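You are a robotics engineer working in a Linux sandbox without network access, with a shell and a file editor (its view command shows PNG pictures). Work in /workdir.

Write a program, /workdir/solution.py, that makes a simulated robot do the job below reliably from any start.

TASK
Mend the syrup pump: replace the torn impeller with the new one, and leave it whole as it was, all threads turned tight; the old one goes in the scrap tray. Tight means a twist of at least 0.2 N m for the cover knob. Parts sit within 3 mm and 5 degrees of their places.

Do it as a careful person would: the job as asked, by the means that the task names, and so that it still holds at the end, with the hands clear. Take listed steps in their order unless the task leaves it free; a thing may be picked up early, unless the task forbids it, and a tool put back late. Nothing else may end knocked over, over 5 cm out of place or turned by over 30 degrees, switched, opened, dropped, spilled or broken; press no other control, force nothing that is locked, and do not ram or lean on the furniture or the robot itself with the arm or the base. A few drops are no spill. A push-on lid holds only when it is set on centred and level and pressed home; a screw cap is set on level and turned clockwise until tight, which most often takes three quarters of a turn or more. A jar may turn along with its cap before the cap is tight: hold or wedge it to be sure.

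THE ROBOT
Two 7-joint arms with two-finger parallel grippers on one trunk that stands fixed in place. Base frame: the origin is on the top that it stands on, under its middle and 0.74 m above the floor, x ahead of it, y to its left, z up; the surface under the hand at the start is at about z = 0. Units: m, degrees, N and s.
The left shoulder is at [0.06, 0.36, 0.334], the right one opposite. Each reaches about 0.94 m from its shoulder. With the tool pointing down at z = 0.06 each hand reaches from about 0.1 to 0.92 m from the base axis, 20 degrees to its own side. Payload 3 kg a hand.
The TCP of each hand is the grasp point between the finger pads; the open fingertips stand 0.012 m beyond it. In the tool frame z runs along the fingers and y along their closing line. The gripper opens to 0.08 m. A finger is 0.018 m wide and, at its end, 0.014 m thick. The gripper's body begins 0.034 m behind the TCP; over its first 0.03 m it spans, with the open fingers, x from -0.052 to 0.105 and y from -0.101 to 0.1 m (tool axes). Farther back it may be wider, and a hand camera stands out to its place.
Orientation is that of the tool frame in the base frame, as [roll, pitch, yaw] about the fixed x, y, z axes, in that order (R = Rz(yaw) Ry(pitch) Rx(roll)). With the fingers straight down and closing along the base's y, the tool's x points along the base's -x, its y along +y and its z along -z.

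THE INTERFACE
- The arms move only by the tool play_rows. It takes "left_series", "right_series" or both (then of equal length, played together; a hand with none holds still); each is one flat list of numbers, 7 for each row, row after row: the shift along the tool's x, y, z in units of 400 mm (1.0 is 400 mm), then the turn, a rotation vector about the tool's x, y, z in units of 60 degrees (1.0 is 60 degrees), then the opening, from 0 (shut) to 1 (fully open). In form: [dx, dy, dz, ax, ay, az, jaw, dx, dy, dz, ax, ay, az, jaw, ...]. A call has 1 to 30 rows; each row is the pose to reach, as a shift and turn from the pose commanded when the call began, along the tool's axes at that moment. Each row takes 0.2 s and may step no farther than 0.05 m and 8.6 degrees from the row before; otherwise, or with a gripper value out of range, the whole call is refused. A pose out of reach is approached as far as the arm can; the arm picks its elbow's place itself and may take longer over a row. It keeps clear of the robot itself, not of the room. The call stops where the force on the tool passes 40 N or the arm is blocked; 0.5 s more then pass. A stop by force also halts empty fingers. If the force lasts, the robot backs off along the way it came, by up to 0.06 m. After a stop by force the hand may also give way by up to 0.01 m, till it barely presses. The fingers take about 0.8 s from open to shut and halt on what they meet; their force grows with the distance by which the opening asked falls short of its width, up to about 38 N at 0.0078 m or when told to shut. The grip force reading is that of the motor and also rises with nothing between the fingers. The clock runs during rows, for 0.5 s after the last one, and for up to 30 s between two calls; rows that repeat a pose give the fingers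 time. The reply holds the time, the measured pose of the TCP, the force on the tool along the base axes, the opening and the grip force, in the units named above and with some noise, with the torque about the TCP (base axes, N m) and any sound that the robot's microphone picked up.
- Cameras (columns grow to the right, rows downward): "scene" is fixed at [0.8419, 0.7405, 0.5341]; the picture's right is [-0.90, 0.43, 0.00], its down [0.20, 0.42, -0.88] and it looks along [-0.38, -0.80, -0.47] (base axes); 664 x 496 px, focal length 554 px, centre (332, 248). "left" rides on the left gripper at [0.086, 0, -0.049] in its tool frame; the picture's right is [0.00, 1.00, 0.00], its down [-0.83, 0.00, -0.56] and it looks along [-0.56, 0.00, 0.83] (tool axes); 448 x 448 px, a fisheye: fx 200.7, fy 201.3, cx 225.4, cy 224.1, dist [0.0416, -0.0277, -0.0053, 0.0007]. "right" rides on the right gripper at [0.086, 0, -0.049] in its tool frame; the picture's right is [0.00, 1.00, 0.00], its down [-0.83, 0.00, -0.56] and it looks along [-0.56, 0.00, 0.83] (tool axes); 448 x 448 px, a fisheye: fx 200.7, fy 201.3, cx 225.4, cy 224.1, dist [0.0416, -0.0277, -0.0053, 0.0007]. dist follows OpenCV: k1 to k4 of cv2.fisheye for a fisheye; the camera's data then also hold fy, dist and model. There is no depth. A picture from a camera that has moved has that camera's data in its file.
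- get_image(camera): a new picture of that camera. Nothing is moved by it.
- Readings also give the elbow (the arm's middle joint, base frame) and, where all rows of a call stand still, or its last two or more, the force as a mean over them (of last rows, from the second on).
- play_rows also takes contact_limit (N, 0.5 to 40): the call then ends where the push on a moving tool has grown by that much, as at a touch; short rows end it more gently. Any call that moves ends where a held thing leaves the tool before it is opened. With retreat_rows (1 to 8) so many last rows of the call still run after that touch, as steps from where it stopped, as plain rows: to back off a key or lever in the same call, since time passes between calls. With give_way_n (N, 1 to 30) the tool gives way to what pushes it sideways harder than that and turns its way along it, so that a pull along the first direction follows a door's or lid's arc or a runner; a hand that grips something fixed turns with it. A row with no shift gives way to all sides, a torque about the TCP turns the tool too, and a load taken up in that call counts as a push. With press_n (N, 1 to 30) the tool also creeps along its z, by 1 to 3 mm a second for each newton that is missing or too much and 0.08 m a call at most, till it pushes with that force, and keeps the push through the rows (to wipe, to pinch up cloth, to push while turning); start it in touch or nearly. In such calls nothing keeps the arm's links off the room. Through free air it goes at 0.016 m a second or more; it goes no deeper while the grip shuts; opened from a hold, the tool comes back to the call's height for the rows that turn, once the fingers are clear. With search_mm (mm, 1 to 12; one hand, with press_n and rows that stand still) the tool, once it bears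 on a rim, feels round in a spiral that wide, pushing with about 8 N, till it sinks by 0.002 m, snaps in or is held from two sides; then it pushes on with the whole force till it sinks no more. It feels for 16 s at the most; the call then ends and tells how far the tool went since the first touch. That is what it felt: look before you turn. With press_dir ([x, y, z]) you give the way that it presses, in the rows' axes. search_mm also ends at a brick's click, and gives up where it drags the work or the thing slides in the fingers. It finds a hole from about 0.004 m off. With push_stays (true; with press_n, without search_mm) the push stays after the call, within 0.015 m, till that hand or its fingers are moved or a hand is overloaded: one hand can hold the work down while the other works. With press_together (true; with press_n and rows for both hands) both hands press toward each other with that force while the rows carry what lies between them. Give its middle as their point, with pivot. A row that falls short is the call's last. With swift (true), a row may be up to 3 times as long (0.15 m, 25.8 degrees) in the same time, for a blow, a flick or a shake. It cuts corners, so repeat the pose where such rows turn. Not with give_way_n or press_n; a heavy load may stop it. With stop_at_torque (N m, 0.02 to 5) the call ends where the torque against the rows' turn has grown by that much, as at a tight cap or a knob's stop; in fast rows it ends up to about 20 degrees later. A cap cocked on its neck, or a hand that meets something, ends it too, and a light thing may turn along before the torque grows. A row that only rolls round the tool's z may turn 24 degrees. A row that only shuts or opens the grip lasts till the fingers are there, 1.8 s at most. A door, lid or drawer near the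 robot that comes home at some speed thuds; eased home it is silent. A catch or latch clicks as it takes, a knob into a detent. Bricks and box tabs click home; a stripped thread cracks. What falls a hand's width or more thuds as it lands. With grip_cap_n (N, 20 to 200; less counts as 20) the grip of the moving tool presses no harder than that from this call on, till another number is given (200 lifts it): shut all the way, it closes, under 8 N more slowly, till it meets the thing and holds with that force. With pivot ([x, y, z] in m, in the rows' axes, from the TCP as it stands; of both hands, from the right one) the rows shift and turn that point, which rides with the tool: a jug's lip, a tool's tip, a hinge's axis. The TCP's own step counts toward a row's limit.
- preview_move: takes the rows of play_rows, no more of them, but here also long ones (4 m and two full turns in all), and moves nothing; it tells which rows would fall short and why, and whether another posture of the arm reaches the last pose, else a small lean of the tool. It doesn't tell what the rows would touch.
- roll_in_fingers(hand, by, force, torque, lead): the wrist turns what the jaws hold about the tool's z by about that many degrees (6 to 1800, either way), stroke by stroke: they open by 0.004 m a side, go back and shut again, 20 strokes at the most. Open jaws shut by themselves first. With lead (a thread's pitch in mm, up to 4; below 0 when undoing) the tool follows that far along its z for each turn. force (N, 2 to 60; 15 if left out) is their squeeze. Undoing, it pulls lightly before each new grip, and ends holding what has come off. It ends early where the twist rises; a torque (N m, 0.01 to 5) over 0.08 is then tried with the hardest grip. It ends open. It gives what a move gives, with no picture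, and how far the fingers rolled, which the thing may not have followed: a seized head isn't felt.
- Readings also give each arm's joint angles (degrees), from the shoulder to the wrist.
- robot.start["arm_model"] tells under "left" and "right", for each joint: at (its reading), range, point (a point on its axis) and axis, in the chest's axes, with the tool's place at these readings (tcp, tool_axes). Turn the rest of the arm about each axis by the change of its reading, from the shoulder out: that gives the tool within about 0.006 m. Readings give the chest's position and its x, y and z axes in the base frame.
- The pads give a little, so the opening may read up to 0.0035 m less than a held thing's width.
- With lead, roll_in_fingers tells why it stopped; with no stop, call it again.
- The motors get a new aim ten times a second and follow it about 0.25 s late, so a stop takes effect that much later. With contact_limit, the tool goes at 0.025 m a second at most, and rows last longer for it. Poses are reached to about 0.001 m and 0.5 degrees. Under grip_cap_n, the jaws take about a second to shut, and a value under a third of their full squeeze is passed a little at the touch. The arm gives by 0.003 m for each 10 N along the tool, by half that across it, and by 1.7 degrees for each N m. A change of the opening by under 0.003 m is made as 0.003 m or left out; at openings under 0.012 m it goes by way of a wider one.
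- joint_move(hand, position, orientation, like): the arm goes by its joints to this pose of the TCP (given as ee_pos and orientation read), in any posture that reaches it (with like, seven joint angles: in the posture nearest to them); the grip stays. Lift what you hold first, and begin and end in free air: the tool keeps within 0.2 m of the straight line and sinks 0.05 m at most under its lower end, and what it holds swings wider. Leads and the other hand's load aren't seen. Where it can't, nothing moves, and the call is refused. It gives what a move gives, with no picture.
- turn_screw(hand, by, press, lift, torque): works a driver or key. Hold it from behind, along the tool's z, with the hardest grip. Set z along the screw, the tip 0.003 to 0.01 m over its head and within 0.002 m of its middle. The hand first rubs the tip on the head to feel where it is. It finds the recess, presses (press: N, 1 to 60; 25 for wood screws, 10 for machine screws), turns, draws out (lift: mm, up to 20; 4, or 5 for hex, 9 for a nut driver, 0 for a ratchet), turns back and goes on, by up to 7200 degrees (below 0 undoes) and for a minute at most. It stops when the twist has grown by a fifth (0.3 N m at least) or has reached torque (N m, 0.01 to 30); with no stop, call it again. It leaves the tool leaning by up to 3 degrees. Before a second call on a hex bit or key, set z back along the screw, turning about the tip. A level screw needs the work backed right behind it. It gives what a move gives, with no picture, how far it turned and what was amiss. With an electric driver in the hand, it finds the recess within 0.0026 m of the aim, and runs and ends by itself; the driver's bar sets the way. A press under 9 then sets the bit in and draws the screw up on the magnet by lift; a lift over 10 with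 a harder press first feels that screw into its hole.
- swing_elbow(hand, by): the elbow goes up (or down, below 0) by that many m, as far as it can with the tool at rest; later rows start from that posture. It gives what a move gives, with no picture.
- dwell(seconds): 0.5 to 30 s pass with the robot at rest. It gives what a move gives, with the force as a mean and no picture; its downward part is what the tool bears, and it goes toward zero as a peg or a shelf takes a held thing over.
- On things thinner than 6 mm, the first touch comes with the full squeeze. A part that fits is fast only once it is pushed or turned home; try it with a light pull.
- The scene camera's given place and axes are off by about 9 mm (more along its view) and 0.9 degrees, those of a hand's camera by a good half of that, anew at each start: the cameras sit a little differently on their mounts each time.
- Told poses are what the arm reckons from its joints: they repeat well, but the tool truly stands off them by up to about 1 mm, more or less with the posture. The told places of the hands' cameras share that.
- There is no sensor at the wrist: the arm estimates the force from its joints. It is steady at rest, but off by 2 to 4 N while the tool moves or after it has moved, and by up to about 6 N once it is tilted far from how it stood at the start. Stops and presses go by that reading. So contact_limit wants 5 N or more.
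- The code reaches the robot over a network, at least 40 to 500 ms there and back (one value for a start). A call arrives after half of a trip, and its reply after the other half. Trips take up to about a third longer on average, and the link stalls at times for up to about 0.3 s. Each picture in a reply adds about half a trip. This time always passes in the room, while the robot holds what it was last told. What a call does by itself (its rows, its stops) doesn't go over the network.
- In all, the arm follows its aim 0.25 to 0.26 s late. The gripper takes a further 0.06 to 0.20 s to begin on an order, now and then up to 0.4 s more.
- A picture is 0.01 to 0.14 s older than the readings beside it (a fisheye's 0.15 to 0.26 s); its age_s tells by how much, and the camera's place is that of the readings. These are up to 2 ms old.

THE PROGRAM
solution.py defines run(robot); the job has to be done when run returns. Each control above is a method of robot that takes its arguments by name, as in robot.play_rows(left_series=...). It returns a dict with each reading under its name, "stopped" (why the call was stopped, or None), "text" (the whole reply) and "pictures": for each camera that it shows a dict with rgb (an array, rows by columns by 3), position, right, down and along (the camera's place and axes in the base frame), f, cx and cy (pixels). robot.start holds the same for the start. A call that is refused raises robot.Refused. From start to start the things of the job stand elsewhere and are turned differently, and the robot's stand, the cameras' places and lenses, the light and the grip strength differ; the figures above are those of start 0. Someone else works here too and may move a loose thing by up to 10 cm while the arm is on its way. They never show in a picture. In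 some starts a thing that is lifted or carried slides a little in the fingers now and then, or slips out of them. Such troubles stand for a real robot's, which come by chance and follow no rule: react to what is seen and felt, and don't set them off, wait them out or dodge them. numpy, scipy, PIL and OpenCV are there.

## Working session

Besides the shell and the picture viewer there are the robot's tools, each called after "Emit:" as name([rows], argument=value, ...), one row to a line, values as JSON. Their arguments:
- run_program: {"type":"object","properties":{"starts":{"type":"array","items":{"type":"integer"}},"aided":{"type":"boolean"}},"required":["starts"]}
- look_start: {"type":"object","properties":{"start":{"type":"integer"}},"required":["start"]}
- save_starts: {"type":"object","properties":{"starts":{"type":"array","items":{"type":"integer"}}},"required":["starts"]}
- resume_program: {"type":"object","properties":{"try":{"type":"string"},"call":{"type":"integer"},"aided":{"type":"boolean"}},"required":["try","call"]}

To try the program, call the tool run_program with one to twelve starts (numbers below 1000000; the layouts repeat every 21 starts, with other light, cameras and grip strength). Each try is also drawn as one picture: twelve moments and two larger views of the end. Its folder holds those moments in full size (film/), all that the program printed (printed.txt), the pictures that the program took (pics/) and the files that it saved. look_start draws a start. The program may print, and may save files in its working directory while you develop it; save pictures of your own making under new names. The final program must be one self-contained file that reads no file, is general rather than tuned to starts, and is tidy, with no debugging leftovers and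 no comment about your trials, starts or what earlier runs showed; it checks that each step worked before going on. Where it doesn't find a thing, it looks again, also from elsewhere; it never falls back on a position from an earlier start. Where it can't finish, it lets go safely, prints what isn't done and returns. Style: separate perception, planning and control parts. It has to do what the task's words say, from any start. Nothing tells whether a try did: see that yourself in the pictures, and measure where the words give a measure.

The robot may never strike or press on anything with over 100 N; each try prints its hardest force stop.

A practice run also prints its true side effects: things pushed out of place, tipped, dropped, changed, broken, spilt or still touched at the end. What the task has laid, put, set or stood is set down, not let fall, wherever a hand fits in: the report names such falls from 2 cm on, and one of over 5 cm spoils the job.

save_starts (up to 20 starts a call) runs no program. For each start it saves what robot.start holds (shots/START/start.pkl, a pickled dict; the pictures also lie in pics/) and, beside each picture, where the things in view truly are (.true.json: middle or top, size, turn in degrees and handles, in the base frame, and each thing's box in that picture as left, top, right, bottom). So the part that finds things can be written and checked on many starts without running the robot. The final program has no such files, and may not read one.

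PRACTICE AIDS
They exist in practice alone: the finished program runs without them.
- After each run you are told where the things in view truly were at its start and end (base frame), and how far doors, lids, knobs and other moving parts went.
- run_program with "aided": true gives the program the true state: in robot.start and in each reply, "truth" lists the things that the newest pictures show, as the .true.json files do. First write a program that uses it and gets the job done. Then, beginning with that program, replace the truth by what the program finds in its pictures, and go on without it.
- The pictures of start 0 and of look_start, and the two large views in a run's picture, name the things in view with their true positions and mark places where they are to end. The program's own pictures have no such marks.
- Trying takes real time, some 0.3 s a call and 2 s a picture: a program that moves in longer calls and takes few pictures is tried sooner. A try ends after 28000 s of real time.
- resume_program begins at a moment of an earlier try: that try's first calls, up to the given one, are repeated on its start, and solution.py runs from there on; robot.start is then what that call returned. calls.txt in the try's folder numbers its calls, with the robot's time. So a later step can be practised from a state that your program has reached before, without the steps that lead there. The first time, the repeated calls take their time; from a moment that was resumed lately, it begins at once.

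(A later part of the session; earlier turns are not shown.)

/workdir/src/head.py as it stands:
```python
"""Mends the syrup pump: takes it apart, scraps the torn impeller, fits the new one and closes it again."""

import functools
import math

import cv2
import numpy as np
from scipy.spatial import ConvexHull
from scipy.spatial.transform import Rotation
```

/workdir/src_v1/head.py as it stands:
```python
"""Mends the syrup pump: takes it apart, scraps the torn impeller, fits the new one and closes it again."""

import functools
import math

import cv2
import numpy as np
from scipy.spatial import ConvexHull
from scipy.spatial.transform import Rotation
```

View /workdir/v/a.png

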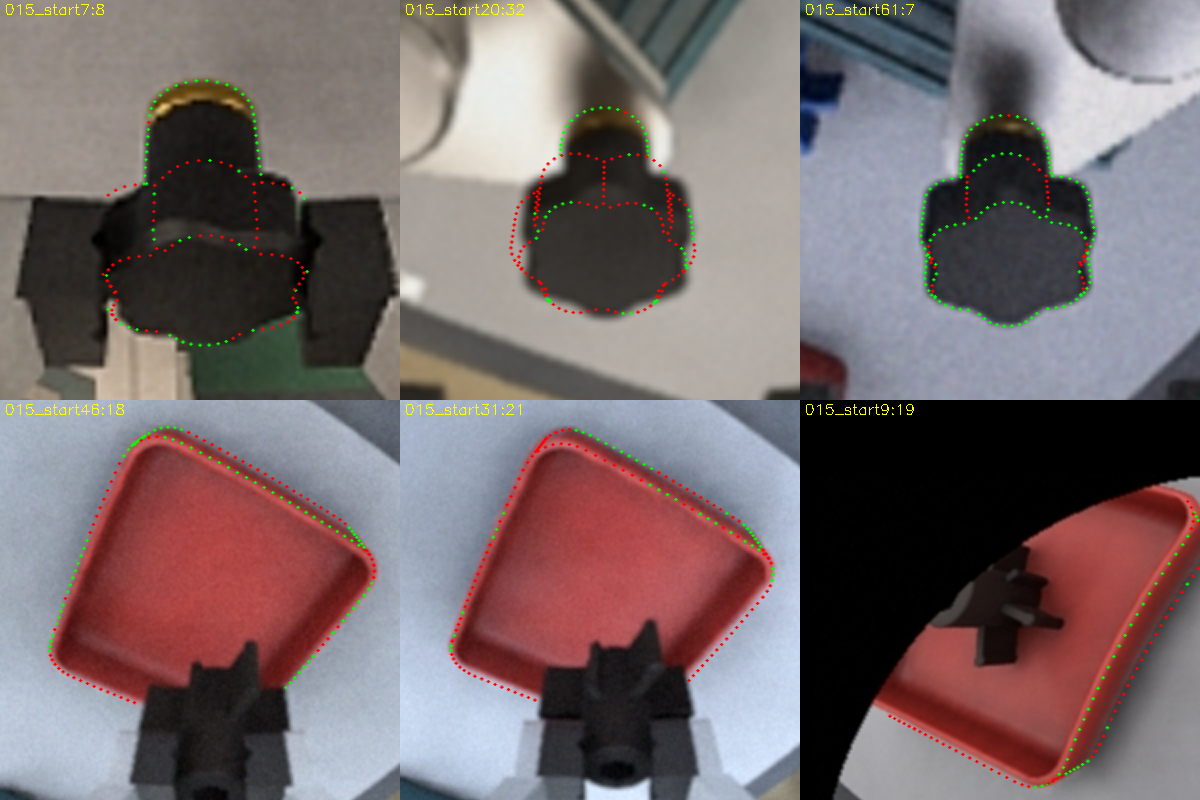

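```bash
cd /workdir; ls; wc -l src/*.py; cat build.sh
```

```text
D.pkl
X.pkl
base.py
build.sh
clean.py
dev.py
dev2.py
devtail.py
dv.py
e1.py
e2.py
layouts.txt
lg.sh
m0r.pkl
mont.py
pics
runs
sf2.py
sf3.py
shapefit.py
shots
solution.py
src
src_v1
start0
t1.py
t2.py
t3.py
t4.py
v
  189 src/a_geom.py
  162 src/b_parts.py
   74 src/c_view.py
  129 src/d_fit.py
  242 src/e_see.py
  120 src/f_plan.py
  119 src/g_arm.py
  431 src/h_job.py
   11 src/head.py
 1477 total
#!/bin/bash
cd /workdir
python3 - "$@" <<'P'
import sys,glob
parts=[open('src/head.py').read().rstrip()]+[open(f).read().strip() for f in sorted(glob.glob('src/?_*.py'))]
s='\n\n\n'.join(parts)+'\n'
open('clean.py','w').write(s)
for a in sys.argv[1:]: s+=open(a).read()
open('solution.py','w').write(s)
P
python3 -c "import ast;ast.parse(open('solution.py').read())"
```

```bash
cd /workdir; cat src/a_geom.py src/b_parts.py src/c_view.py
```

```text
# ---------------------------------------------------------------------------
# Geometry
# ---------------------------------------------------------------------------

UP = np.array([0.0, 0.0, 1.0])


def frame(position=(0, 0, 0), rotation=None):
    """A 4 x 4 pose from a position and a rotation matrix."""
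    pose = np.eye(4)
    pose[:3, 3] = position
    if rotation is not None:
        pose[:3, :3] = rotation
    return pose


def turn(axis, degrees):
    return Rotation.from_euler(axis, degrees, degrees=True).as_matrix()


def upright(x, y, z, yaw=0.0):
    return frame((x, y, z), turn("z", yaw))


def nudge(step):
    """A pose from a shift (m) and a rotation vector (degrees)."""
    return frame(step[:3], cv2.Rodrigues(np.radians(np.asarray(step[3:6], float)))[0])


def inverse(pose):
    return frame(-pose[:3, :3].T @ pose[:3, 3], pose[:3, :3].T)


def apply(pose, points):
    return np.asarray(points, float) @ pose[:3, :3].T + pose[:3, 3]


def shifted(pose, shift):
    """The pose moved along the base's axes."""
    return frame(shift) @ pose


def raised(pose, height):
    return shifted(pose, (0, 0, height))


def turned(pose, degrees):
    """The pose turned about the vertical through its origin."""
    return frame(pose[:3, 3], turn("z", degrees) @ pose[:3, :3])


def unit(vectors):
    return vectors / np.maximum(np.linalg.norm(vectors, axis=-1, keepdims=True), 1e-12)


def wrap(angle, period=360.0):
    return (angle + period / 2) % period - period / 2


def heading(pose):
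    return math.degrees(math.atan2(pose[1, 0], pose[0, 0]))


def lean(pose):
    """The angle between a pose's z axis and the vertical."""
    return math.degrees(math.acos(np.clip(pose[2, 2], -1, 1)))


def gap(a, b):
    """The level distance between two poses."""
    return float(np.linalg.norm(a[:2, 3] - b[:2, 3]))


def ring(radius, centre=(0, 0), sides=24, phase=0.0):
    angles = np.radians(phase) + np.arange(sides) * 2 * np.pi / sides
    return np.c_[np.cos(angles), np.sin(angles)] * radius + centre


def oblong(length, width, corner=0.0):
    """The outline of a rectangle with rounded corners."""
    corners = [(i * (length / 2 - corner), j * (width / 2 - corner)) for i in (-1, 1) for j in (-1, 1)]
    return np.vstack([ring(corner, c, 16) for c in corners]) if corner else np.array(corners)


def loft(*layers):
    """The points of (outline, height) layers."""
    return np.vstack([np.c_[outline, np.full(len(outline), z)] for outline, z in layers])


def prism(outline, low, high):
    return loft((outline, low), (outline, high))


def block(xs, ys, zs):
    return np.array([(x, y, z) for x in xs for y in ys for z in zs], float)


class Solid:
    """The convex hull of some points. A mark has edges but hides nothing; a bulk only hides."""

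    def __init__(self, points, colour, role="body"):
        self.hull = ConvexHull(points)
        self.corners = self.hull.points[self.hull.vertices]
        self.planes = np.unique(self.hull.equations.round(7), axis=0)
        self.colour, self.role = colour, role
        self.centre = self.corners.mean(0)
        self.radius = np.linalg.norm(self.corners - self.centre, axis=1).max()

    def edges(self, spacing):
        """Rows of point, direction, both faces' normals and the length that the point stands for."""
        hull, rows = self.hull, []
        for i, neighbours in enumerate(hull.neighbors):
            for j in neighbours[neighbours > i]:
                first, second = hull.equations[i, :3], hull.equations[j, :3]
                if first @ second < 0.9999:
                    a, b = hull.points[np.intersect1d(hull.simplices[i], hull.simplices[j])]
                    length = np.linalg.norm(b - a)
                    count = max(1, round(length / spacing))
                    rows += [np.r_[a + (b - a) * (k + 0.5) / count, (b - a) / length, first, second, length / count]
                             for k in range(count)]
        return np.array(rows)

    def skin(self, spacing):
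        """Points all over the surface."""
        points = []
        for a, b, c in self.hull.points[self.hull.simplices]:
            count = math.ceil(np.linalg.norm([b - a, c - a, c - b], axis=1).max() / spacing)
            u, v = np.triu_indices(count + 1)
            points.append(a + np.outer(u, b - a) / count + np.outer(count - v, c - a) / count)
        return np.vstack(points)

    def entry(self, origin, rays):
        """How far each unit ray runs before it enters."""
        result = np.full(len(rays), np.inf)
        offset = self.centre - origin
        near = offset @ offset - (rays @ offset) ** 2 < self.radius ** 2
        if near.any():
            slope = rays[near] @ self.planes[:, :3].T
            slope[slope == 0] = 1e-12
            run = -(self.planes[:, :3] @ origin + self.planes[:, 3]) / slope
            enter = np.where(slope < 0, run, -np.inf).max(1)
            leave = np.where(slope > 0, run, np.inf).min(1)
            result[near] = np.where((enter < leave) & (enter > 0), enter, np.inf)
        return result

    def distance(self, points):
        """A lower bound of each point's distance; negative inside."""
        return (points @ self.planes[:, :3].T + self.planes[:, 3]).max(1)


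class Shape:
    """A rigid thing made of convex solids, with sample points along its edges."""

    def __init__(self, solids, spacing=0.002):
        self.solids = solids
        self.bodies = [s for s in solids if s.role != "mark"]
        rows = []
        for solid in solids:
            if solid.role != "bulk":
                edges = solid.edges(spacing)
                rows.append(edges[edges[:, 2] > solid.centre[2]] if solid.role == "mark"
                            else edges[self.exposed(solid, edges)])
        rows = np.vstack(rows) if rows else np.zeros((0, 13))
        self.points, self.tangents, self.first, self.second = (rows[:, k:k + 3] for k in (0, 3, 6, 9))
        self.lengths = rows[:, 12]
        self.sharp = (self.first * self.second).sum(1) < 0.6
        self.corners = np.vstack([s.corners for s in self.bodies])

    def skin(self):
        points = np.vstack([s.skin(0.004) for s in self.bodies])
        return points[np.unique((points / 0.005).round(), axis=0, return_index=True)[1]]

    def exposed(self, solid, edges):
        """Which edges of a solid are neither buried in the others nor flush with them."""
        others = [s for s in self.bodies if s is not solid]
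        points, first, second = edges[:, :3], edges[:, 6:9], edges[:, 9:12]
        one, two, both = (np.any([s.distance(points + 2e-4 * way) < 0 for s in others] or [points[:, 0] > 9], axis=0)
                          for way in (first - second, second - first, first + second))
        return ~(one & two) & ((one == two) | both)

    def outline(self, eye):
        """Indices of the edge points that face an eye."""
        sight = eye - self.points
        first, second = (self.first * sight).sum(1) > 0, (self.second * sight).sum(1) > 0
        return np.flatnonzero((first != second) | (self.sharp & first))

    def distance(self, points):
        return np.min([s.distance(points) for s in self.bodies], axis=0)
# ---------------------------------------------------------------------------
# The parts. Each frame lies under the part's middle; jaws close along its y.
# ---------------------------------------------------------------------------

GREY, TEAL, DARK, BLUE, RED = range(1, 6)

WORK_X, WORK_Y = (0.26, 0.74), (-0.48, 0.48)
BOARD_TOP = 0.008
RAIL_TOP = 0.007
RAIL_PLACES = ((-0.2, 0.0), (-0.2, -0.1))
STUD_X = 0.046
BASE_TOP = 0.048
RIM_TOP = 0.084
STUD_TOP = 0.108
PITCH = 0.001
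TRAY_FLOOR = 0.004
FLANGE = np.vstack([ring(0.029, sides=48), ring(0.012, (STUD_X, 0)), ring(0.012, (-STUD_X, 0))])


def spun(outline, degrees):
    return outline @ turn("z", degrees)[:2, :2].T


def hole(radius, x, height, sides=24):
    return Solid(prism(ring(radius, (x, 0), sides), height - 0.0005, height), GREY, "mark")


def pump_shape():
    def pipe(radius, start, end):
        return prism(ring(radius, (0, 0.0712), 16), start, end)[:, [0, 2, 1]]

    layers = []
    for angle in np.radians([0, 30, 60, 90]):
        inset, rise = 0.008 * (1 - np.cos(angle)), 0.008 * np.sin(angle)
        outline = oblong(0.15 - 2 * inset, 0.0997 - 2 * inset, 0.0082 - inset)
        layers += [(outline, 0.0392 + rise), (outline, 0.0094 - rise)]
    outer, inner = ring(0.029, sides=18), ring(0.0233, sides=18)
    solids = [Solid(loft(*layers), TEAL),
              Solid(prism(ring(0.026), 0.046, 0.058), TEAL, "bulk"),
              Solid(prism(outer, 0.058, 0.064), GREY, "bulk"),
              hole(0.029, 0, RIM_TOP, 36), hole(0.023, 0, RIM_TOP, 36)]
    solids += [Solid(prism(np.array([outer[k - 1], outer[k], inner[k - 1], inner[k]]), 0.064, RIM_TOP), GREY, "bulk")
               for k in range(18)]
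    for side in (-1, 1):
        solids += [Solid(block((side * 0.026, side * 0.0545), (-0.008, 0.008), (0.072, RIM_TOP)), GREY),
                   Solid(pipe(0.007, side * 0.026, side * 0.0524), GREY, "bulk"),
                   Solid(pipe(0.0108, side * 0.0524, side * 0.055), GREY),
                   Solid(prism(ring(0.003, (side * STUD_X, 0), 12), RIM_TOP, STUD_TOP - 0.001), GREY)]
    return Shape(solids)


def knob_shape():
    lobes = np.vstack([ring(0.0056, (0.0093, 0), 12), ring(0.0056, (-0.0093, 0), 12), [(0, 0.0125), (0, -0.0125)]])
    heads = [loft((o, 0.0216), (o, 0.030), (o * 0.905, 0.032)) for o in (spun(lobes, a) for a in (0, 60, 120))]
    return Shape([Solid(prism(ring(0.0082, sides=16), 0, 0.003), GREY),
                  Solid(loft((ring(0.0082, sides=16), 0.003), (ring(0.0087, sides=16), 0.0216)), DARK)]
                 + [Solid(head, DARK) for head in heads], 0.0015)


def impeller_shape(colour):
    blades = [Solid(prism(spun(oblong(0.0412, 0.003), a), 0, 0.019), colour) for a in (30, 90, 150)]
    return Shape([Solid(prism(ring(0.0089), 0, 0.036), colour), hole(0.0042, 0, 0.036, 6)] + blades, 0.0015)


def rails_shape():
    return Shape([Solid(prism(oblong(0.004, 0.06) + (x + side * 0.025, y), 0, RAIL_TOP), GREY)
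                  for x, y in RAIL_PLACES for side in (-1, 1)], 0.003)


class Kind:
    """What a sort of thing looks like and how it is held.

    period is the turn that leaves it unchanged, least_score the match from which it counts as seen,
    and falls are the (axis, degrees) by which it may lie tipped over.
    """

    def __init__(self, shape, colour, period, least_score=0.6, grip=(0.0, 0.0, 0.0), falls=(), soft=False):
        self.shape, self.colour, self.period, self.least_score = shape, colour, period, least_score
        self.grip_height, self.width, self.opening = grip
        self.falls, self.soft, self.flat = falls, soft, period == 180
        self.radius = np.linalg.norm(shape.corners[:, :2], axis=1).max()
        self.middle = UP * shape.corners[:, 2].max() / 2

    def lying(self, rotation):
        """Its pose when it is turned so and lies at the origin."""
        lowest = (self.shape.corners @ rotation[2]).min()
        return frame(np.r_[-(rotation @ self.middle)[:2], -lowest], rotation)


STUD_HOLES = [hole(0.004, STUD_X, 0.008), hole(0.004, -STUD_X, 0.008)]
BOSS = loft((ring(0.016), 0.008), (ring(0.016), 0.024), (ring(0.014), 0.026))

BOARD = Kind(Shape([Solid(prism(oblong(0.72, 0.3294, 0.012), -0.008, 0), GREY)], 0.006), GREY, 180)
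RAILS = Kind(rails_shape(), None, 360)
PUMP = Kind(pump_shape(), TEAL, 180, 0.55)
TRAY = Kind(Shape([Solid(prism(oblong(0.1, 0.09, 0.012), 0, 0.024), RED)], 0.003), RED, 180, 0.35)
KNOB = Kind(knob_shape(), DARK, 60, 0.52, (0.0325, 0.028, 0.042), (("x", 82), ("x", 180)))
COVER = Kind(Shape([Solid(prism(FLANGE, 0, 0.008), GREY), Solid(BOSS, GREY)] + STUD_HOLES),
             None, 180, 0.6, (0.023, 0.032, 0.05), (("y", 22),))
PLATE = Kind(Shape([Solid(prism(FLANGE, 0, 0.008), GREY), hole(0.0105, 0, 0.008)] + STUD_HOLES),
             None, 180, 0.6, (0.011, 0.058, 0.074), (("y", 22),))
OLD_IMPELLER = Kind(impeller_shape(DARK), DARK, 60, 0.42, (0.0335, 0.016, 0.03), (("y", 35), ("y", 90)), True)
NEW_IMPELLER = Kind(impeller_shape(BLUE), BLUE, 60, 0.58, (0.0335, 0.016, 0.034), (("y", 35), ("y", 90)), True)

PAD = Shape([Solid(np.vstack([block((-0.009, 0.009), (0.0002, 0.009), (-0.0056,)),
                              block((-0.009, 0.009), (-0.0002, 0.0095), (0.0094,))]), DARK)], 0.0015)
FINGER = Shape([Solid(block((-0.009, 0.0088), (0.0096, 0.015), (0.009, -0.007)), GREY, "bulk"),
                Solid(np.vstack([block((-0.009, 0.009), (0.008, 0.016), (-0.007,)),
                                 block((-0.011, 0.011), (0.017, 0.028), (-0.024,))]), GREY, "bulk"),
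                Solid(block((-0.011, 0.011), (0.012, 0.028), (-0.024, -0.04)), GREY, "bulk")])


def finger_frames(opening):
    """Where both fingers' faces lie in the tool's frame."""
    return [frame((0, opening / 2, 0)), frame((0, -opening / 2, 0), turn("z", 180))]


class Thing:
    """One thing of the job and where it was last known to be.

    seat is its place in the pump's frame, soft_turn the turn of the jaws at which it was felt to squash.
    """

    def __init__(self, name, kind, seat=None, fitted=False):
        self.name, self.kind, self.seat, self.fitted = name, kind, seat, fitted
        self.pose, self.lost, self.soft_turn = None, False, None

    @property
    def body(self):
        return self.kind.shape, self.pose


class Scene:
    """All things of the job."""

    def __init__(self):
        self.board, self.rails = Thing("board", BOARD), Thing("rails", RAILS)
        self.pump, self.tray = Thing("pump", PUMP), Thing("scrap tray", TRAY)
        self.old = Thing("torn impeller", OLD_IMPELLER, upright(0, 0, 0.064, 30), True)
        self.new = Thing("new impeller", NEW_IMPELLER, upright(0, 0, 0.064, 30))
        self.plate = Thing("wear plate", PLATE, upright(0, 0, RIM_TOP), True)
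        self.cover = Thing("cover", COVER, upright(0, 0, RIM_TOP + 0.008), True)
        self.knobs = [Thing(f"{name} knob", KNOB, upright(side * STUD_X, 0, RIM_TOP + 0.016, 30), True)
                      for name, side in (("right", -1), ("left", 1))]
        self.things = [self.board, self.rails, self.pump, self.tray, self.old, self.new,
                       self.plate, self.cover] + self.knobs

    def assembly(self):
        """The pump and all that is fitted to it."""
        return [self.pump] + [t for t in self.things if t.fitted]

    def set_pump(self, pose):
        self.pump.pose = pose
        for thing in self.assembly()[1:]:
            thing.pose = pose @ thing.seat

    def others(self, *things):
        return [t for t in self.things if t.pose is not None and not t.lost and t not in things]

    def group(self, thing):
        """A thing and all that moves with it."""
        return self.assembly() if thing is self.pump else [thing]
# ---------------------------------------------------------------------------
# Perception: pictures
# ---------------------------------------------------------------------------

def ramp(values, low, high):
    return np.clip((values - low) / (high - low), 0, 1).astype(np.float32)


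class View:
    """One picture of a hand's fisheye camera, with the tool's pose and the camera's place on the tool."""

    def __init__(self, picture, tool, opening, mount):
        self.image = cv2.GaussianBlur(picture["rgb"].astype(np.float32), (0, 0), 0.6)
        self.tool, self.opening, self.mount = tool, opening, mount
        self.focal = np.array([picture["f"], picture.get("fy", picture["f"])])
        self.centre = np.array([picture["cx"], picture["cy"]]) - 0.5
        self.lens = np.r_[np.asarray(picture["dist"])[::-1], 1.0]
        self.maps = {}

    @property
    def camera(self):
        return self.tool @ self.mount

    def pixels(self, points):
        """The pixels of points given in the camera's frame."""
        radius = np.maximum(np.hypot(points[..., 0], points[..., 1]), 1e-9)
        angle = np.minimum(np.arctan2(radius, points[..., 2]), 1.35)
        scale = angle * np.polyval(self.lens, angle ** 2) / radius
        return points[..., :2] * scale[..., None] * self.focal + self.centre

    def rays(self, pixels):
        """Unit rays through pixels, in the camera's frame."""
        flat = (np.asarray(pixels, float) - self.centre) / self.focal
        radius = np.maximum(np.linalg.norm(flat, axis=-1), 1e-9)
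        angles = np.linspace(0, 1.35, 200)
        angle = np.interp(radius, angles * np.polyval(self.lens, angles ** 2), angles)
        return np.concatenate([flat * (np.sin(angle) / radius)[..., None], np.cos(angle)[..., None]], axis=-1)

    def project(self, points):
        return self.pixels(apply(inverse(self.camera), points))

    def inside(self, pixels, margin=8):
        return np.linalg.norm(pixels - self.centre, axis=-1) < min(self.image.shape[:2]) / 2 - margin

    def clear(self, pixels):
        """Which pixels the gripper's own body leaves free."""
        rays = self.rays(pixels) @ self.mount[:3, :3].T
        return rays[..., 2] > -0.27 * rays[..., 0]

    def likeness(self, colour):
        """How much each pixel looks like one of the parts' colours, from 0 to 1."""
        if not self.maps:
            pixels = self.image[::3, ::3].reshape(-1, 3)
            plain = pixels[(pixels.min(1) > 0.75 * pixels.max(1)) & (pixels.max(1) > 40)]
            white = np.median(plain[plain.sum(1) > 0.9 * np.median(plain.sum(1))], axis=0)
            red, green, blue = np.log((self.image + 6) / (white + 6)).transpose(2, 0, 1)
            light, cool, bluish = (red + green + blue) / 3, green - red, blue - green
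            self.maps = {
                GREY: ramp(light, -0.75, -0.25) * ramp(np.hypot(cool, bluish), 0.2, 0.06),
                TEAL: ramp(cool, 0.05, 0.15) * ramp(bluish, -0.08, 0.0) * ramp(bluish, 0.35, 0.2),
                DARK: ramp(light, -0.3, -0.9) * ramp(cool, 0.16, 0.07) * ramp(cool, -0.5, -0.33),
                BLUE: ramp(bluish, 0.1, 0.4),
                RED: ramp(cool, -0.1, -0.55) * ramp(bluish, -0.5, -0.3)}
        return self.maps[colour]

    def fingers(self, shape, mount=None):
        """Both fingers as bodies in the camera's frame."""
        to_camera = inverse(self.mount if mount is None else mount)
        return [(shape, to_camera @ f) for f in finger_frames(self.opening)]

    def bodies(self, bodies):
        """Bodies given in the base frame, in the camera's frame."""
        to_camera = inverse(self.camera)
        return [(shape, to_camera @ pose) for shape, pose in bodies]
```

```bash
cd /workdir; cat src/d_fit.py src/e_see.py
```

```text
# ---------------------------------------------------------------------------
# Perception: fitting shapes to edges
# ---------------------------------------------------------------------------

def cast(bodies, rays):
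    """The distance and colour of what each ray from the camera meets first."""
    depth, colour = np.full(len(rays), np.inf), np.zeros(len(rays), int)
    for shape, pose in bodies:
        eye, local = inverse(pose)[:3, 3], rays @ pose[:3, :3]
        for solid in shape.bodies:
            run = solid.entry(eye, local)
            nearer = run < depth
            depth[nearer], colour[nearer] = run[nearer], solid.colour
    return depth, colour


def sample(image, pixels):
    pixels = pixels.astype(np.float32)
    return cv2.remap(image, pixels[..., 0], pixels[..., 1], cv2.INTER_LINEAR, borderMode=cv2.BORDER_REPLICATE)


class Contour:
    """The edge points of one body that a view should show, and where the picture has them."""

    def __init__(self, view, bodies, index, whole=False):
        shape, pose = bodies[index]
        chosen = shape.outline(inverse(pose)[:3, 3])
        points = apply(pose, shape.points[chosen])
        pixels = view.pixels(points)
        along = view.pixels(points + shape.tangents[chosen] @ pose[:3, :3].T * 1e-4) - pixels
        span = np.linalg.norm(along, axis=1) * 1e4 * shape.lengths[chosen]
        reach = np.linalg.norm(points, axis=1)
        keep = cast([bodies[index]], unit(points))[0] > reach - 0.0012
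        possible = span[keep].sum()
        if not whole:
            keep &= view.inside(pixels) & view.clear(pixels)
        keep[keep] = cast(bodies[:index] + bodies[index + 1:], unit(points[keep]))[0] > reach[keep] - 0.0012
        self.share = span[keep].sum() / max(possible, 1.0)
        self.view, self.bodies, self.index = view, bodies, index
        self.points, self.pixels = shape.points[chosen][keep], pixels[keep]
        self.normals = unit(along[keep])[:, ::-1] * (1, -1)
        self.weights = np.minimum(span[keep] / 3, 1.0)
        self.offsets, self.found = np.zeros(len(self.points)), np.zeros(len(self.points), bool)

    def profiles(self, image, steps):
        line = self.pixels[:, None] + self.normals[:, None] * steps[None, :, None]
        side = self.normals[:, None, ::-1] * (1, -1)
        return sum(sample(image, line + side * k) for k in (-1, 0, 1)) / 3

    def select(self, keep):
        for name in ("points", "pixels", "normals", "weights", "offsets", "found"):
            setattr(self, name, getattr(self, name)[keep])

    def thinned(self, count):
        """Indices of about so many points, evenly spread."""
        total = np.cumsum(self.weights)
        return np.unique(np.searchsorted(total, np.linspace(0, total[-1], count))) if len(total) else []

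    def face(self, colour):
        """Keeps the points on the border of a colour, with their normals turned into it."""
        behind, ahead = (cast(self.bodies, self.view.rays(self.pixels + self.normals * k))[1] for k in (-0.8, 0.8))
        sign = (ahead == colour).astype(float) - (behind == colour)
        self.normals = self.normals * sign[:, None]
        self.select(sign != 0)

    def search(self, reach, colour=None):
        """Looks across each edge for a step: of any kind, or into the given colour."""
        if colour:
            self.face(colour)
        if not len(self.points):
            return self
        steps = np.arange(-reach - 1, reach + 1.01, 0.5)
        if colour:
            values = self.profiles(self.view.likeness(colour), steps)
            strength, least = values[:, 2:] - values[:, :-2], 0.08
        else:
            values = self.profiles(self.view.image, steps)
            strength, least = np.linalg.norm(values[:, 2:] - values[:, :-2], axis=2), 4.0
        before, here, after = strength[:, :-2], strength[:, 1:-1], strength[:, 2:]
        peaks = (here >= before) & (here > after) & (here > least)
        score = np.where(peaks, np.sqrt(np.abs(here)) * np.exp(-(steps[2:-2] / reach) ** 2), 0)
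        rows, best = np.arange(len(score)), score.argmax(1)
        before, here, after = before[rows, best], here[rows, best], after[rows, best]
        self.found = score[rows, best] > 0
        fraction = 0.25 * (before - after) / np.minimum(before - 2 * here + after, -1e-6)
        self.offsets = np.where(self.found, steps[2:-2][best] + fraction, 0)
        return self

    def misses(self, pose):
        """How far each point lies from its edge in the picture, in pixels, with the body at that pose."""
        return ((self.view.pixels(apply(pose, self.points)) - self.pixels) * self.normals).sum(1) - self.offsets


def agreement(contours, within=0.9):
    """The share of the expected edges that the pictures show in place."""
    total = sum(c.weights.sum() for c in contours)
    return sum(c.weights[c.found & (np.abs(c.offsets) < within)].sum() for c in contours) / max(total, 8.0)


def align(arrange, spread, stages, guess=None):
    """Fits parameters so that the edges of shapes fall on those of the pictures.

    arrange(parameters) gives, for each view, (view, fitted bodies, hiding bodies) with poses in the
    camera's frame. spread is each parameter's prior deviation, stages are (reach in pixels, colours).
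    """
    spread = np.asarray(spread, float)
    state = np.zeros(len(spread)) if guess is None else np.asarray(guess) / spread

    def look(reach, colours):
        return [(v, Contour(view, fitted + hiding, i).search(reach, colour))
                for v, (view, fitted, hiding) in enumerate(arrange(state * spread))
                for i in range(len(fitted)) for colour in colours]

    def misses(contours, at):
        views = arrange(at * spread)
        return np.concatenate([c.misses(views[v][1][c.index][1]) for v, c in contours])

    for reach, colours in stages:
        contours = look(reach, colours)
        weights = np.concatenate([c.weights * c.found for _, c in contours])
        base = misses(contours, state)
        slope = np.stack([misses(contours, state + 0.01 * e) - base for e in np.eye(len(state))], 1) / 0.01
        step = np.zeros(len(state))
        for scale in np.geomspace(reach * 0.7, max(0.35, reach * 0.15), 5):
            trust = weights / (1 + ((base + slope @ step) / scale) ** 2) ** 2 / (2.5 * scale) ** 2
            step = np.linalg.solve(slope.T @ (slope * trust[:, None]) + np.eye(len(state)),
                                   -slope.T @ (trust * base) - state)
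        state = state + step
    return state * spread, [c for _, c in look(2, (None,))]
# ---------------------------------------------------------------------------
# Perception: finding things
# ---------------------------------------------------------------------------

FINE = [(3, (None,)), (2, (None,)), (2, (None,))]


def coarse(colours, *reaches):
    return [(reach, colours) for reach in reaches]


def calibrate(views, scene, stages, with_fingers=True):
    """Fits the camera's place on the hand together with the pump's and the board's poses."""
    mount, pump, board = views[0].mount, scene.pump.pose, scene.board.pose
    riders = [(t.kind.shape, inverse(pump) @ t.pose) for t in scene.assembly() if t is not scene.old]
    others = [t.body for t in scene.others(scene.board, *scene.assembly())]

    def unpack(x):
        return (mount @ nudge(x), pump @ upright(x[6], x[7], x[8], x[9]), board @ upright(x[10], x[11], x[8], x[12]))

    def arrange(x):
        new_mount, new_pump, new_board = unpack(x)
        world = [(shape, new_pump @ seat) for shape, seat in riders] + [(BOARD.shape, new_board)]
        result = []
        for k, view in enumerate(views):
            to_camera = inverse(shifted(view.tool, x[13 + 3 * k:16 + 3 * k]) @ new_mount)
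            pads, fingers = view.fingers(PAD, new_mount), view.fingers(FINGER, new_mount)
            result.append((view, [(shape, to_camera @ pose) for shape, pose in world] + pads * with_fingers,
                           [(shape, to_camera @ pose) for shape, pose in others] + fingers
                           + pads * (not with_fingers)))
        return result

    spread = [0.006, 0.006, 0.009] + [0.6] * 3 + [0.01, 0.01, 0.0005, 3, 0.01, 0.01, 3] + [0.0003] * 3 * len(views)
    x, contours = align(arrange, spread, stages)
    mount, pump, scene.board.pose = unpack(x)
    scene.set_pump(pump)
    for view in views:
        view.mount = mount
    return agreement(contours)


class Sighting:
    """A pose that fits the pictures, and how well."""

    def __init__(self, pose, edges, colour, seen):
        self.pose, self.edges, self.colour, self.seen = pose, edges, colour, seen
        self.score = edges * colour * min(1.0, seen / 0.5)


def colour_samples(view, bodies, colour):
    """How much the visible face of the first body has its colour, point by point."""
    shape, pose = bodies[0]
    corners = view.pixels(apply(pose, shape.corners))
    pixels = np.stack(np.meshgrid(*np.linspace(corners.min(0), corners.max(0), 28).T), axis=-1).reshape(-1, 2)
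    pixels = pixels[view.inside(pixels) & view.clear(pixels)]
    rays = view.rays(pixels)
    own, colours = cast(bodies[:1], rays)
    pixels = pixels[(colours == colour) & (own <= cast(bodies, rays)[0])]
    return sample(view.likeness(colour), pixels[None])[0] if len(pixels) else np.zeros(1)


def fit(views, kind, pose, others, spread, stages, pivot=None, riders=()):
    """Refines a pose. spread holds the prior deviations along and about the pivot's axes."""
    pivot = frame(apply(pose, kind.middle)) if pivot is None else pivot
    group = [(kind.shape, pose)] + list(riders)
    hiding = [view.bodies(others) + view.fingers(PAD) + view.fingers(FINGER) for view in views]

    def change(x):
        return pivot @ nudge(x) @ inverse(pivot)

    def arrange(x):
        moved = [(shape, change(x) @ at) for shape, at in group]
        return [(view, view.bodies(moved), hidden) for view, hidden in zip(views, hiding)]

    x, contours = align(arrange, spread, stages)
    colour = 1.0
    if kind.colour:
        colour = np.concatenate([colour_samples(v, own + hidden, kind.colour) for v, own, hidden in arrange(x)]).mean()
    seen = np.mean([max(c.share for c in contours if c.view is view) for view in views])
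    return Sighting(change(x) @ pose, agreement(contours), min(1.0, colour / 0.65), seen)


def stages_for(kind, *reaches):
    """First after the kind's colour, if it has one, then after any edge. The tray is told by colour alone."""
    return coarse((kind.colour,), *reaches) + (coarse((RED,), 3) if kind is TRAY else FINE)


def outline_scores(view, kind, poses, others, offsets, step):
    """How well the outline of each pose, moved by each offset, suits a picture."""
    scores = np.zeros((len(poses), len(offsets)))
    pixel = view.project(poses[0][:3, 3])
    if not (view.inside(pixel, -40) and view.clear(pixel - (0, 40))):
        return scores
    to_camera = inverse(view.camera)
    shifts = offsets @ to_camera[:3, :3].T
    blur = 0.4 * step * view.focal[0] / np.linalg.norm(apply(to_camera, poses[0][:3, 3]))
    image = cv2.GaussianBlur(view.likeness(kind.colour) if kind.colour else view.image, (0, 0), max(blur, 0.7))
    for k, pose in enumerate(poses):
        contour = Contour(view, view.bodies([(kind.shape, pose)] + list(others)), 0, whole=True)
        if kind.colour:
            contour.face(kind.colour)
        contour.select(contour.thinned(70))
        if len(contour.points) < 10:
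            continue
        pixels = view.pixels(apply(to_camera @ pose, contour.points) + shifts[:, None])
        across = contour.normals * max(blur, 1.0) * 1.3
        steps = sample(image, pixels + across) - sample(image, pixels - across)
        if not kind.colour:
            along = across[:, ::-1] * (1, -1)
            noise = np.abs(sample(image, pixels + along) - sample(image, pixels - along)).mean(2)
            steps = np.tanh(np.abs(steps).mean(2) / 12) - np.tanh(noise / 12)
        scores[k] = (steps * (view.inside(pixels) & view.clear(pixels))).mean(1)
    return scores


def scan(views, kind, poses, radius, step, others=(), count=4):
    """Slides poses over a level square. Gives (score, pose) for the best places."""
    line = np.arange(-radius, radius + step / 2, step)
    offsets = np.stack(np.meshgrid(line, line, [0.0]), axis=-1).reshape(-1, 3)
    scores = np.mean([outline_scores(view, kind, poses, others, offsets, step) for view in views], axis=0)
    best = []
    for _ in range(count):
        k, i = np.unravel_index(scores.argmax(), scores.shape)
        if scores[k, i] < 0.08:
            break
        best.append((scores[k, i], shifted(poses[k], offsets[i])))
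        scores[:, np.linalg.norm(offsets - offsets[i], axis=1) < max(3 * step, kind.radius / 2)] = 0
    return best


def scan_step(kind):
    return 0.008 if kind in (PUMP, TRAY) else 0.004


def scenery(scene, thing):
    return [t.body for t in scene.others(scene.board, *scene.group(thing))]


def refine(views, scene, thing, pose, spread, *reaches):
    riders = [(t.kind.shape, pose @ t.seat) for t in scene.group(thing)[1:] if t.kind.flat]
    return fit(views, thing.kind, pose, scenery(scene, thing), spread, stages_for(thing.kind, *reaches), None, riders)


def best_sighting(sightings, least):
    best = max(sightings, key=lambda s: s.score, default=None)
    return best if best and best.score > least else None


def find_near(view, scene, thing):
    """Looks for a loose thing where it was last seen."""
    step = scan_step(thing.kind) / 2
    poses = [turned(thing.pose, yaw) for yaw in range(-20, 21, 5)]
    poses = [thing.pose] + [pose for _, pose in scan([view], thing.kind, poses, 4 * step, step, scenery(scene, thing), 1)]
    return best_sighting([refine([view], scene, thing, pose, (0.003, 0.003, 0, 0, 0, 6), 5, 3) for pose in poses],
                         thing.kind.least_score)


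def promising(views, scene, thing, centres, rotation, period, count):
    """The poses that suit the pictures best, with a thing lying in one way in squares around some centres."""
    kind, step = thing.kind, scan_step(thing.kind)
    yaws = np.arange(0, period, min(15, math.degrees(1.7 * step / kind.radius)))
    found = [entry for centre in centres
             for entry in scan(views, kind, [upright(*centre, yaw) @ kind.lying(rotation) for yaw in yaws],
                               15 * step, step)]
    twins = [t for t in scene.others(thing) if (t.kind.colour, t.kind.period) == (kind.colour, kind.period)]
    poses = [pose for _, pose in sorted(found, key=lambda entry: -entry[0])]
    return [pose for pose in poses if all(apart(apply(pose, kind.middle), t) for t in twins)][:count]


def apart(point, thing):
    """Whether a point lies off a thing: beside it or over it."""
    x, y, z = apply(inverse(thing.pose), point)
    return math.hypot(x, y) > 0.02 or z > 2 * thing.kind.middle[2] + 0.002


def squares(kind, xs, ys, height):
    """Centres of the squares that a scan needs to cover an area."""
    size = 30 * scan_step(kind)
    return [(x, y, height) for x in np.arange(xs[0] + size / 2, xs[1] + size / 4, size)
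            for y in np.arange(ys[0] + size / 2, ys[1] + size / 4, size)]


def find_standing(view, scene, thing):
    """Looks in a whole picture for a thing that stands on the board."""
    centres = squares(thing.kind, WORK_X, WORK_Y, BOARD_TOP)
    poses = promising([view], scene, thing, centres, np.eye(3), thing.kind.period, 8)
    return best_sighting([refine([view], scene, thing, pose, (0.006, 0.006, 0, 0, 0, 6), 6, 3) for pose in poses],
                         thing.kind.least_score)


def find_lost(views, scene, thing, x, y):
    """Looks in pictures from several sides for a thing near a place: on the board or the pump, upright or not."""
    kind, pump = thing.kind, scene.pump.pose
    centres = squares(kind, (x - 0.12, x + 0.12), (y - 0.12, y + 0.12), BOARD_TOP + 0.002 * bool(kind.falls))
    spread = (0.004, 0.004, 0.005, 7, 7, 7) if kind.falls else (0.006, 0.006, 0, 0, 0, 6)
    sightings = []
    if kind.falls and math.hypot(x - pump[0, 3], y - pump[1, 3]) < 0.18:
        centres += [apply(pump, (side * 0.03, 0, height)) for side in (-1, 1)
                    for height in (BASE_TOP, RIM_TOP - 0.012, RIM_TOP, RIM_TOP + 0.012, STUD_TOP)]
    for axis, degrees in (("x", 0),) + kind.falls:
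        period = 360 if degrees % 180 else kind.period
        poses = promising(views, scene, thing, centres, turn(axis, degrees), period, 5)
        sightings += [refine(views, scene, thing, pose, spread, 6, 4, 3) for pose in poses]
        if best_sighting(sightings, 0.72):
            break
    return best_sighting(sightings, 0.85 * kind.least_score)


def find_board(view, scene):
    """The board under the pump."""
    found = scan([view], BOARD, [turned(scene.pump.pose, yaw) for yaw in range(-30, 31, 5)], 0.12, 0.012, count=1)
    return found[0][1] if found else None


def find_rails(view, scene):
    """Which way round the board lies, told by its rails."""
    poses = [turned(scene.board.pose, yaw) for yaw in (0, 180)]
    hiding, spread = scenery(scene, scene.rails), (0.001, 0.001, 0, 0, 0, 0.1)
    return max(poses, key=lambda pose: fit([view], RAILS, pose, hiding, spread, FINE).edges)


def find_on_seat(view, scene, thing):
    """The height and turn of a thing that sits on its stud or shaft."""
    seat, flat = scene.pump.pose @ thing.seat, thing.kind.flat
    spread = (0.0003, 0.0003, 0.003, 0.3, 0.3, 1 if flat else 10)
    rises = {0, 0.003, 0.006, round(thing.pose[2, 3] - seat[2, 3], 3)}
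    poses = [raised(turned(seat, yaw), rise) for rise in rises for yaw in ((0,) if flat else (0, 15, 30, 45))]
    return best_sighting([refine([view], scene, thing, pose, spread, 5, 3) for pose in poses], thing.kind.least_score)


def find_in_hand(view, scene, thing, grasp):
    """A held thing's pose, which may have shifted between the fingers."""
    kind, others = thing.kind, scenery(scene, thing)

    def attempt(change, spread):
        return fit([view], kind, view.tool @ nudge(change) @ grasp, others, spread, stages_for(kind, 5, 4), view.tool)

    unmoved = attempt(np.zeros(6), (0.001, 0.0003, 0.0007, 0.4, 1.5, 4))
    sightings = [attempt((x, 0, z, 0, tilt, 0), (0.001, 0.0003, 0.002, 0.7, 3, 6))
                 for x, tilt in ((0, 0), (-0.003, 0), (0.003, 0), (0, -10), (0, 10)) for z in (0, 0.003, 0.006)]
    unmoved.score += 0.04
    return best_sighting([unmoved] + sightings, 0.55)
```

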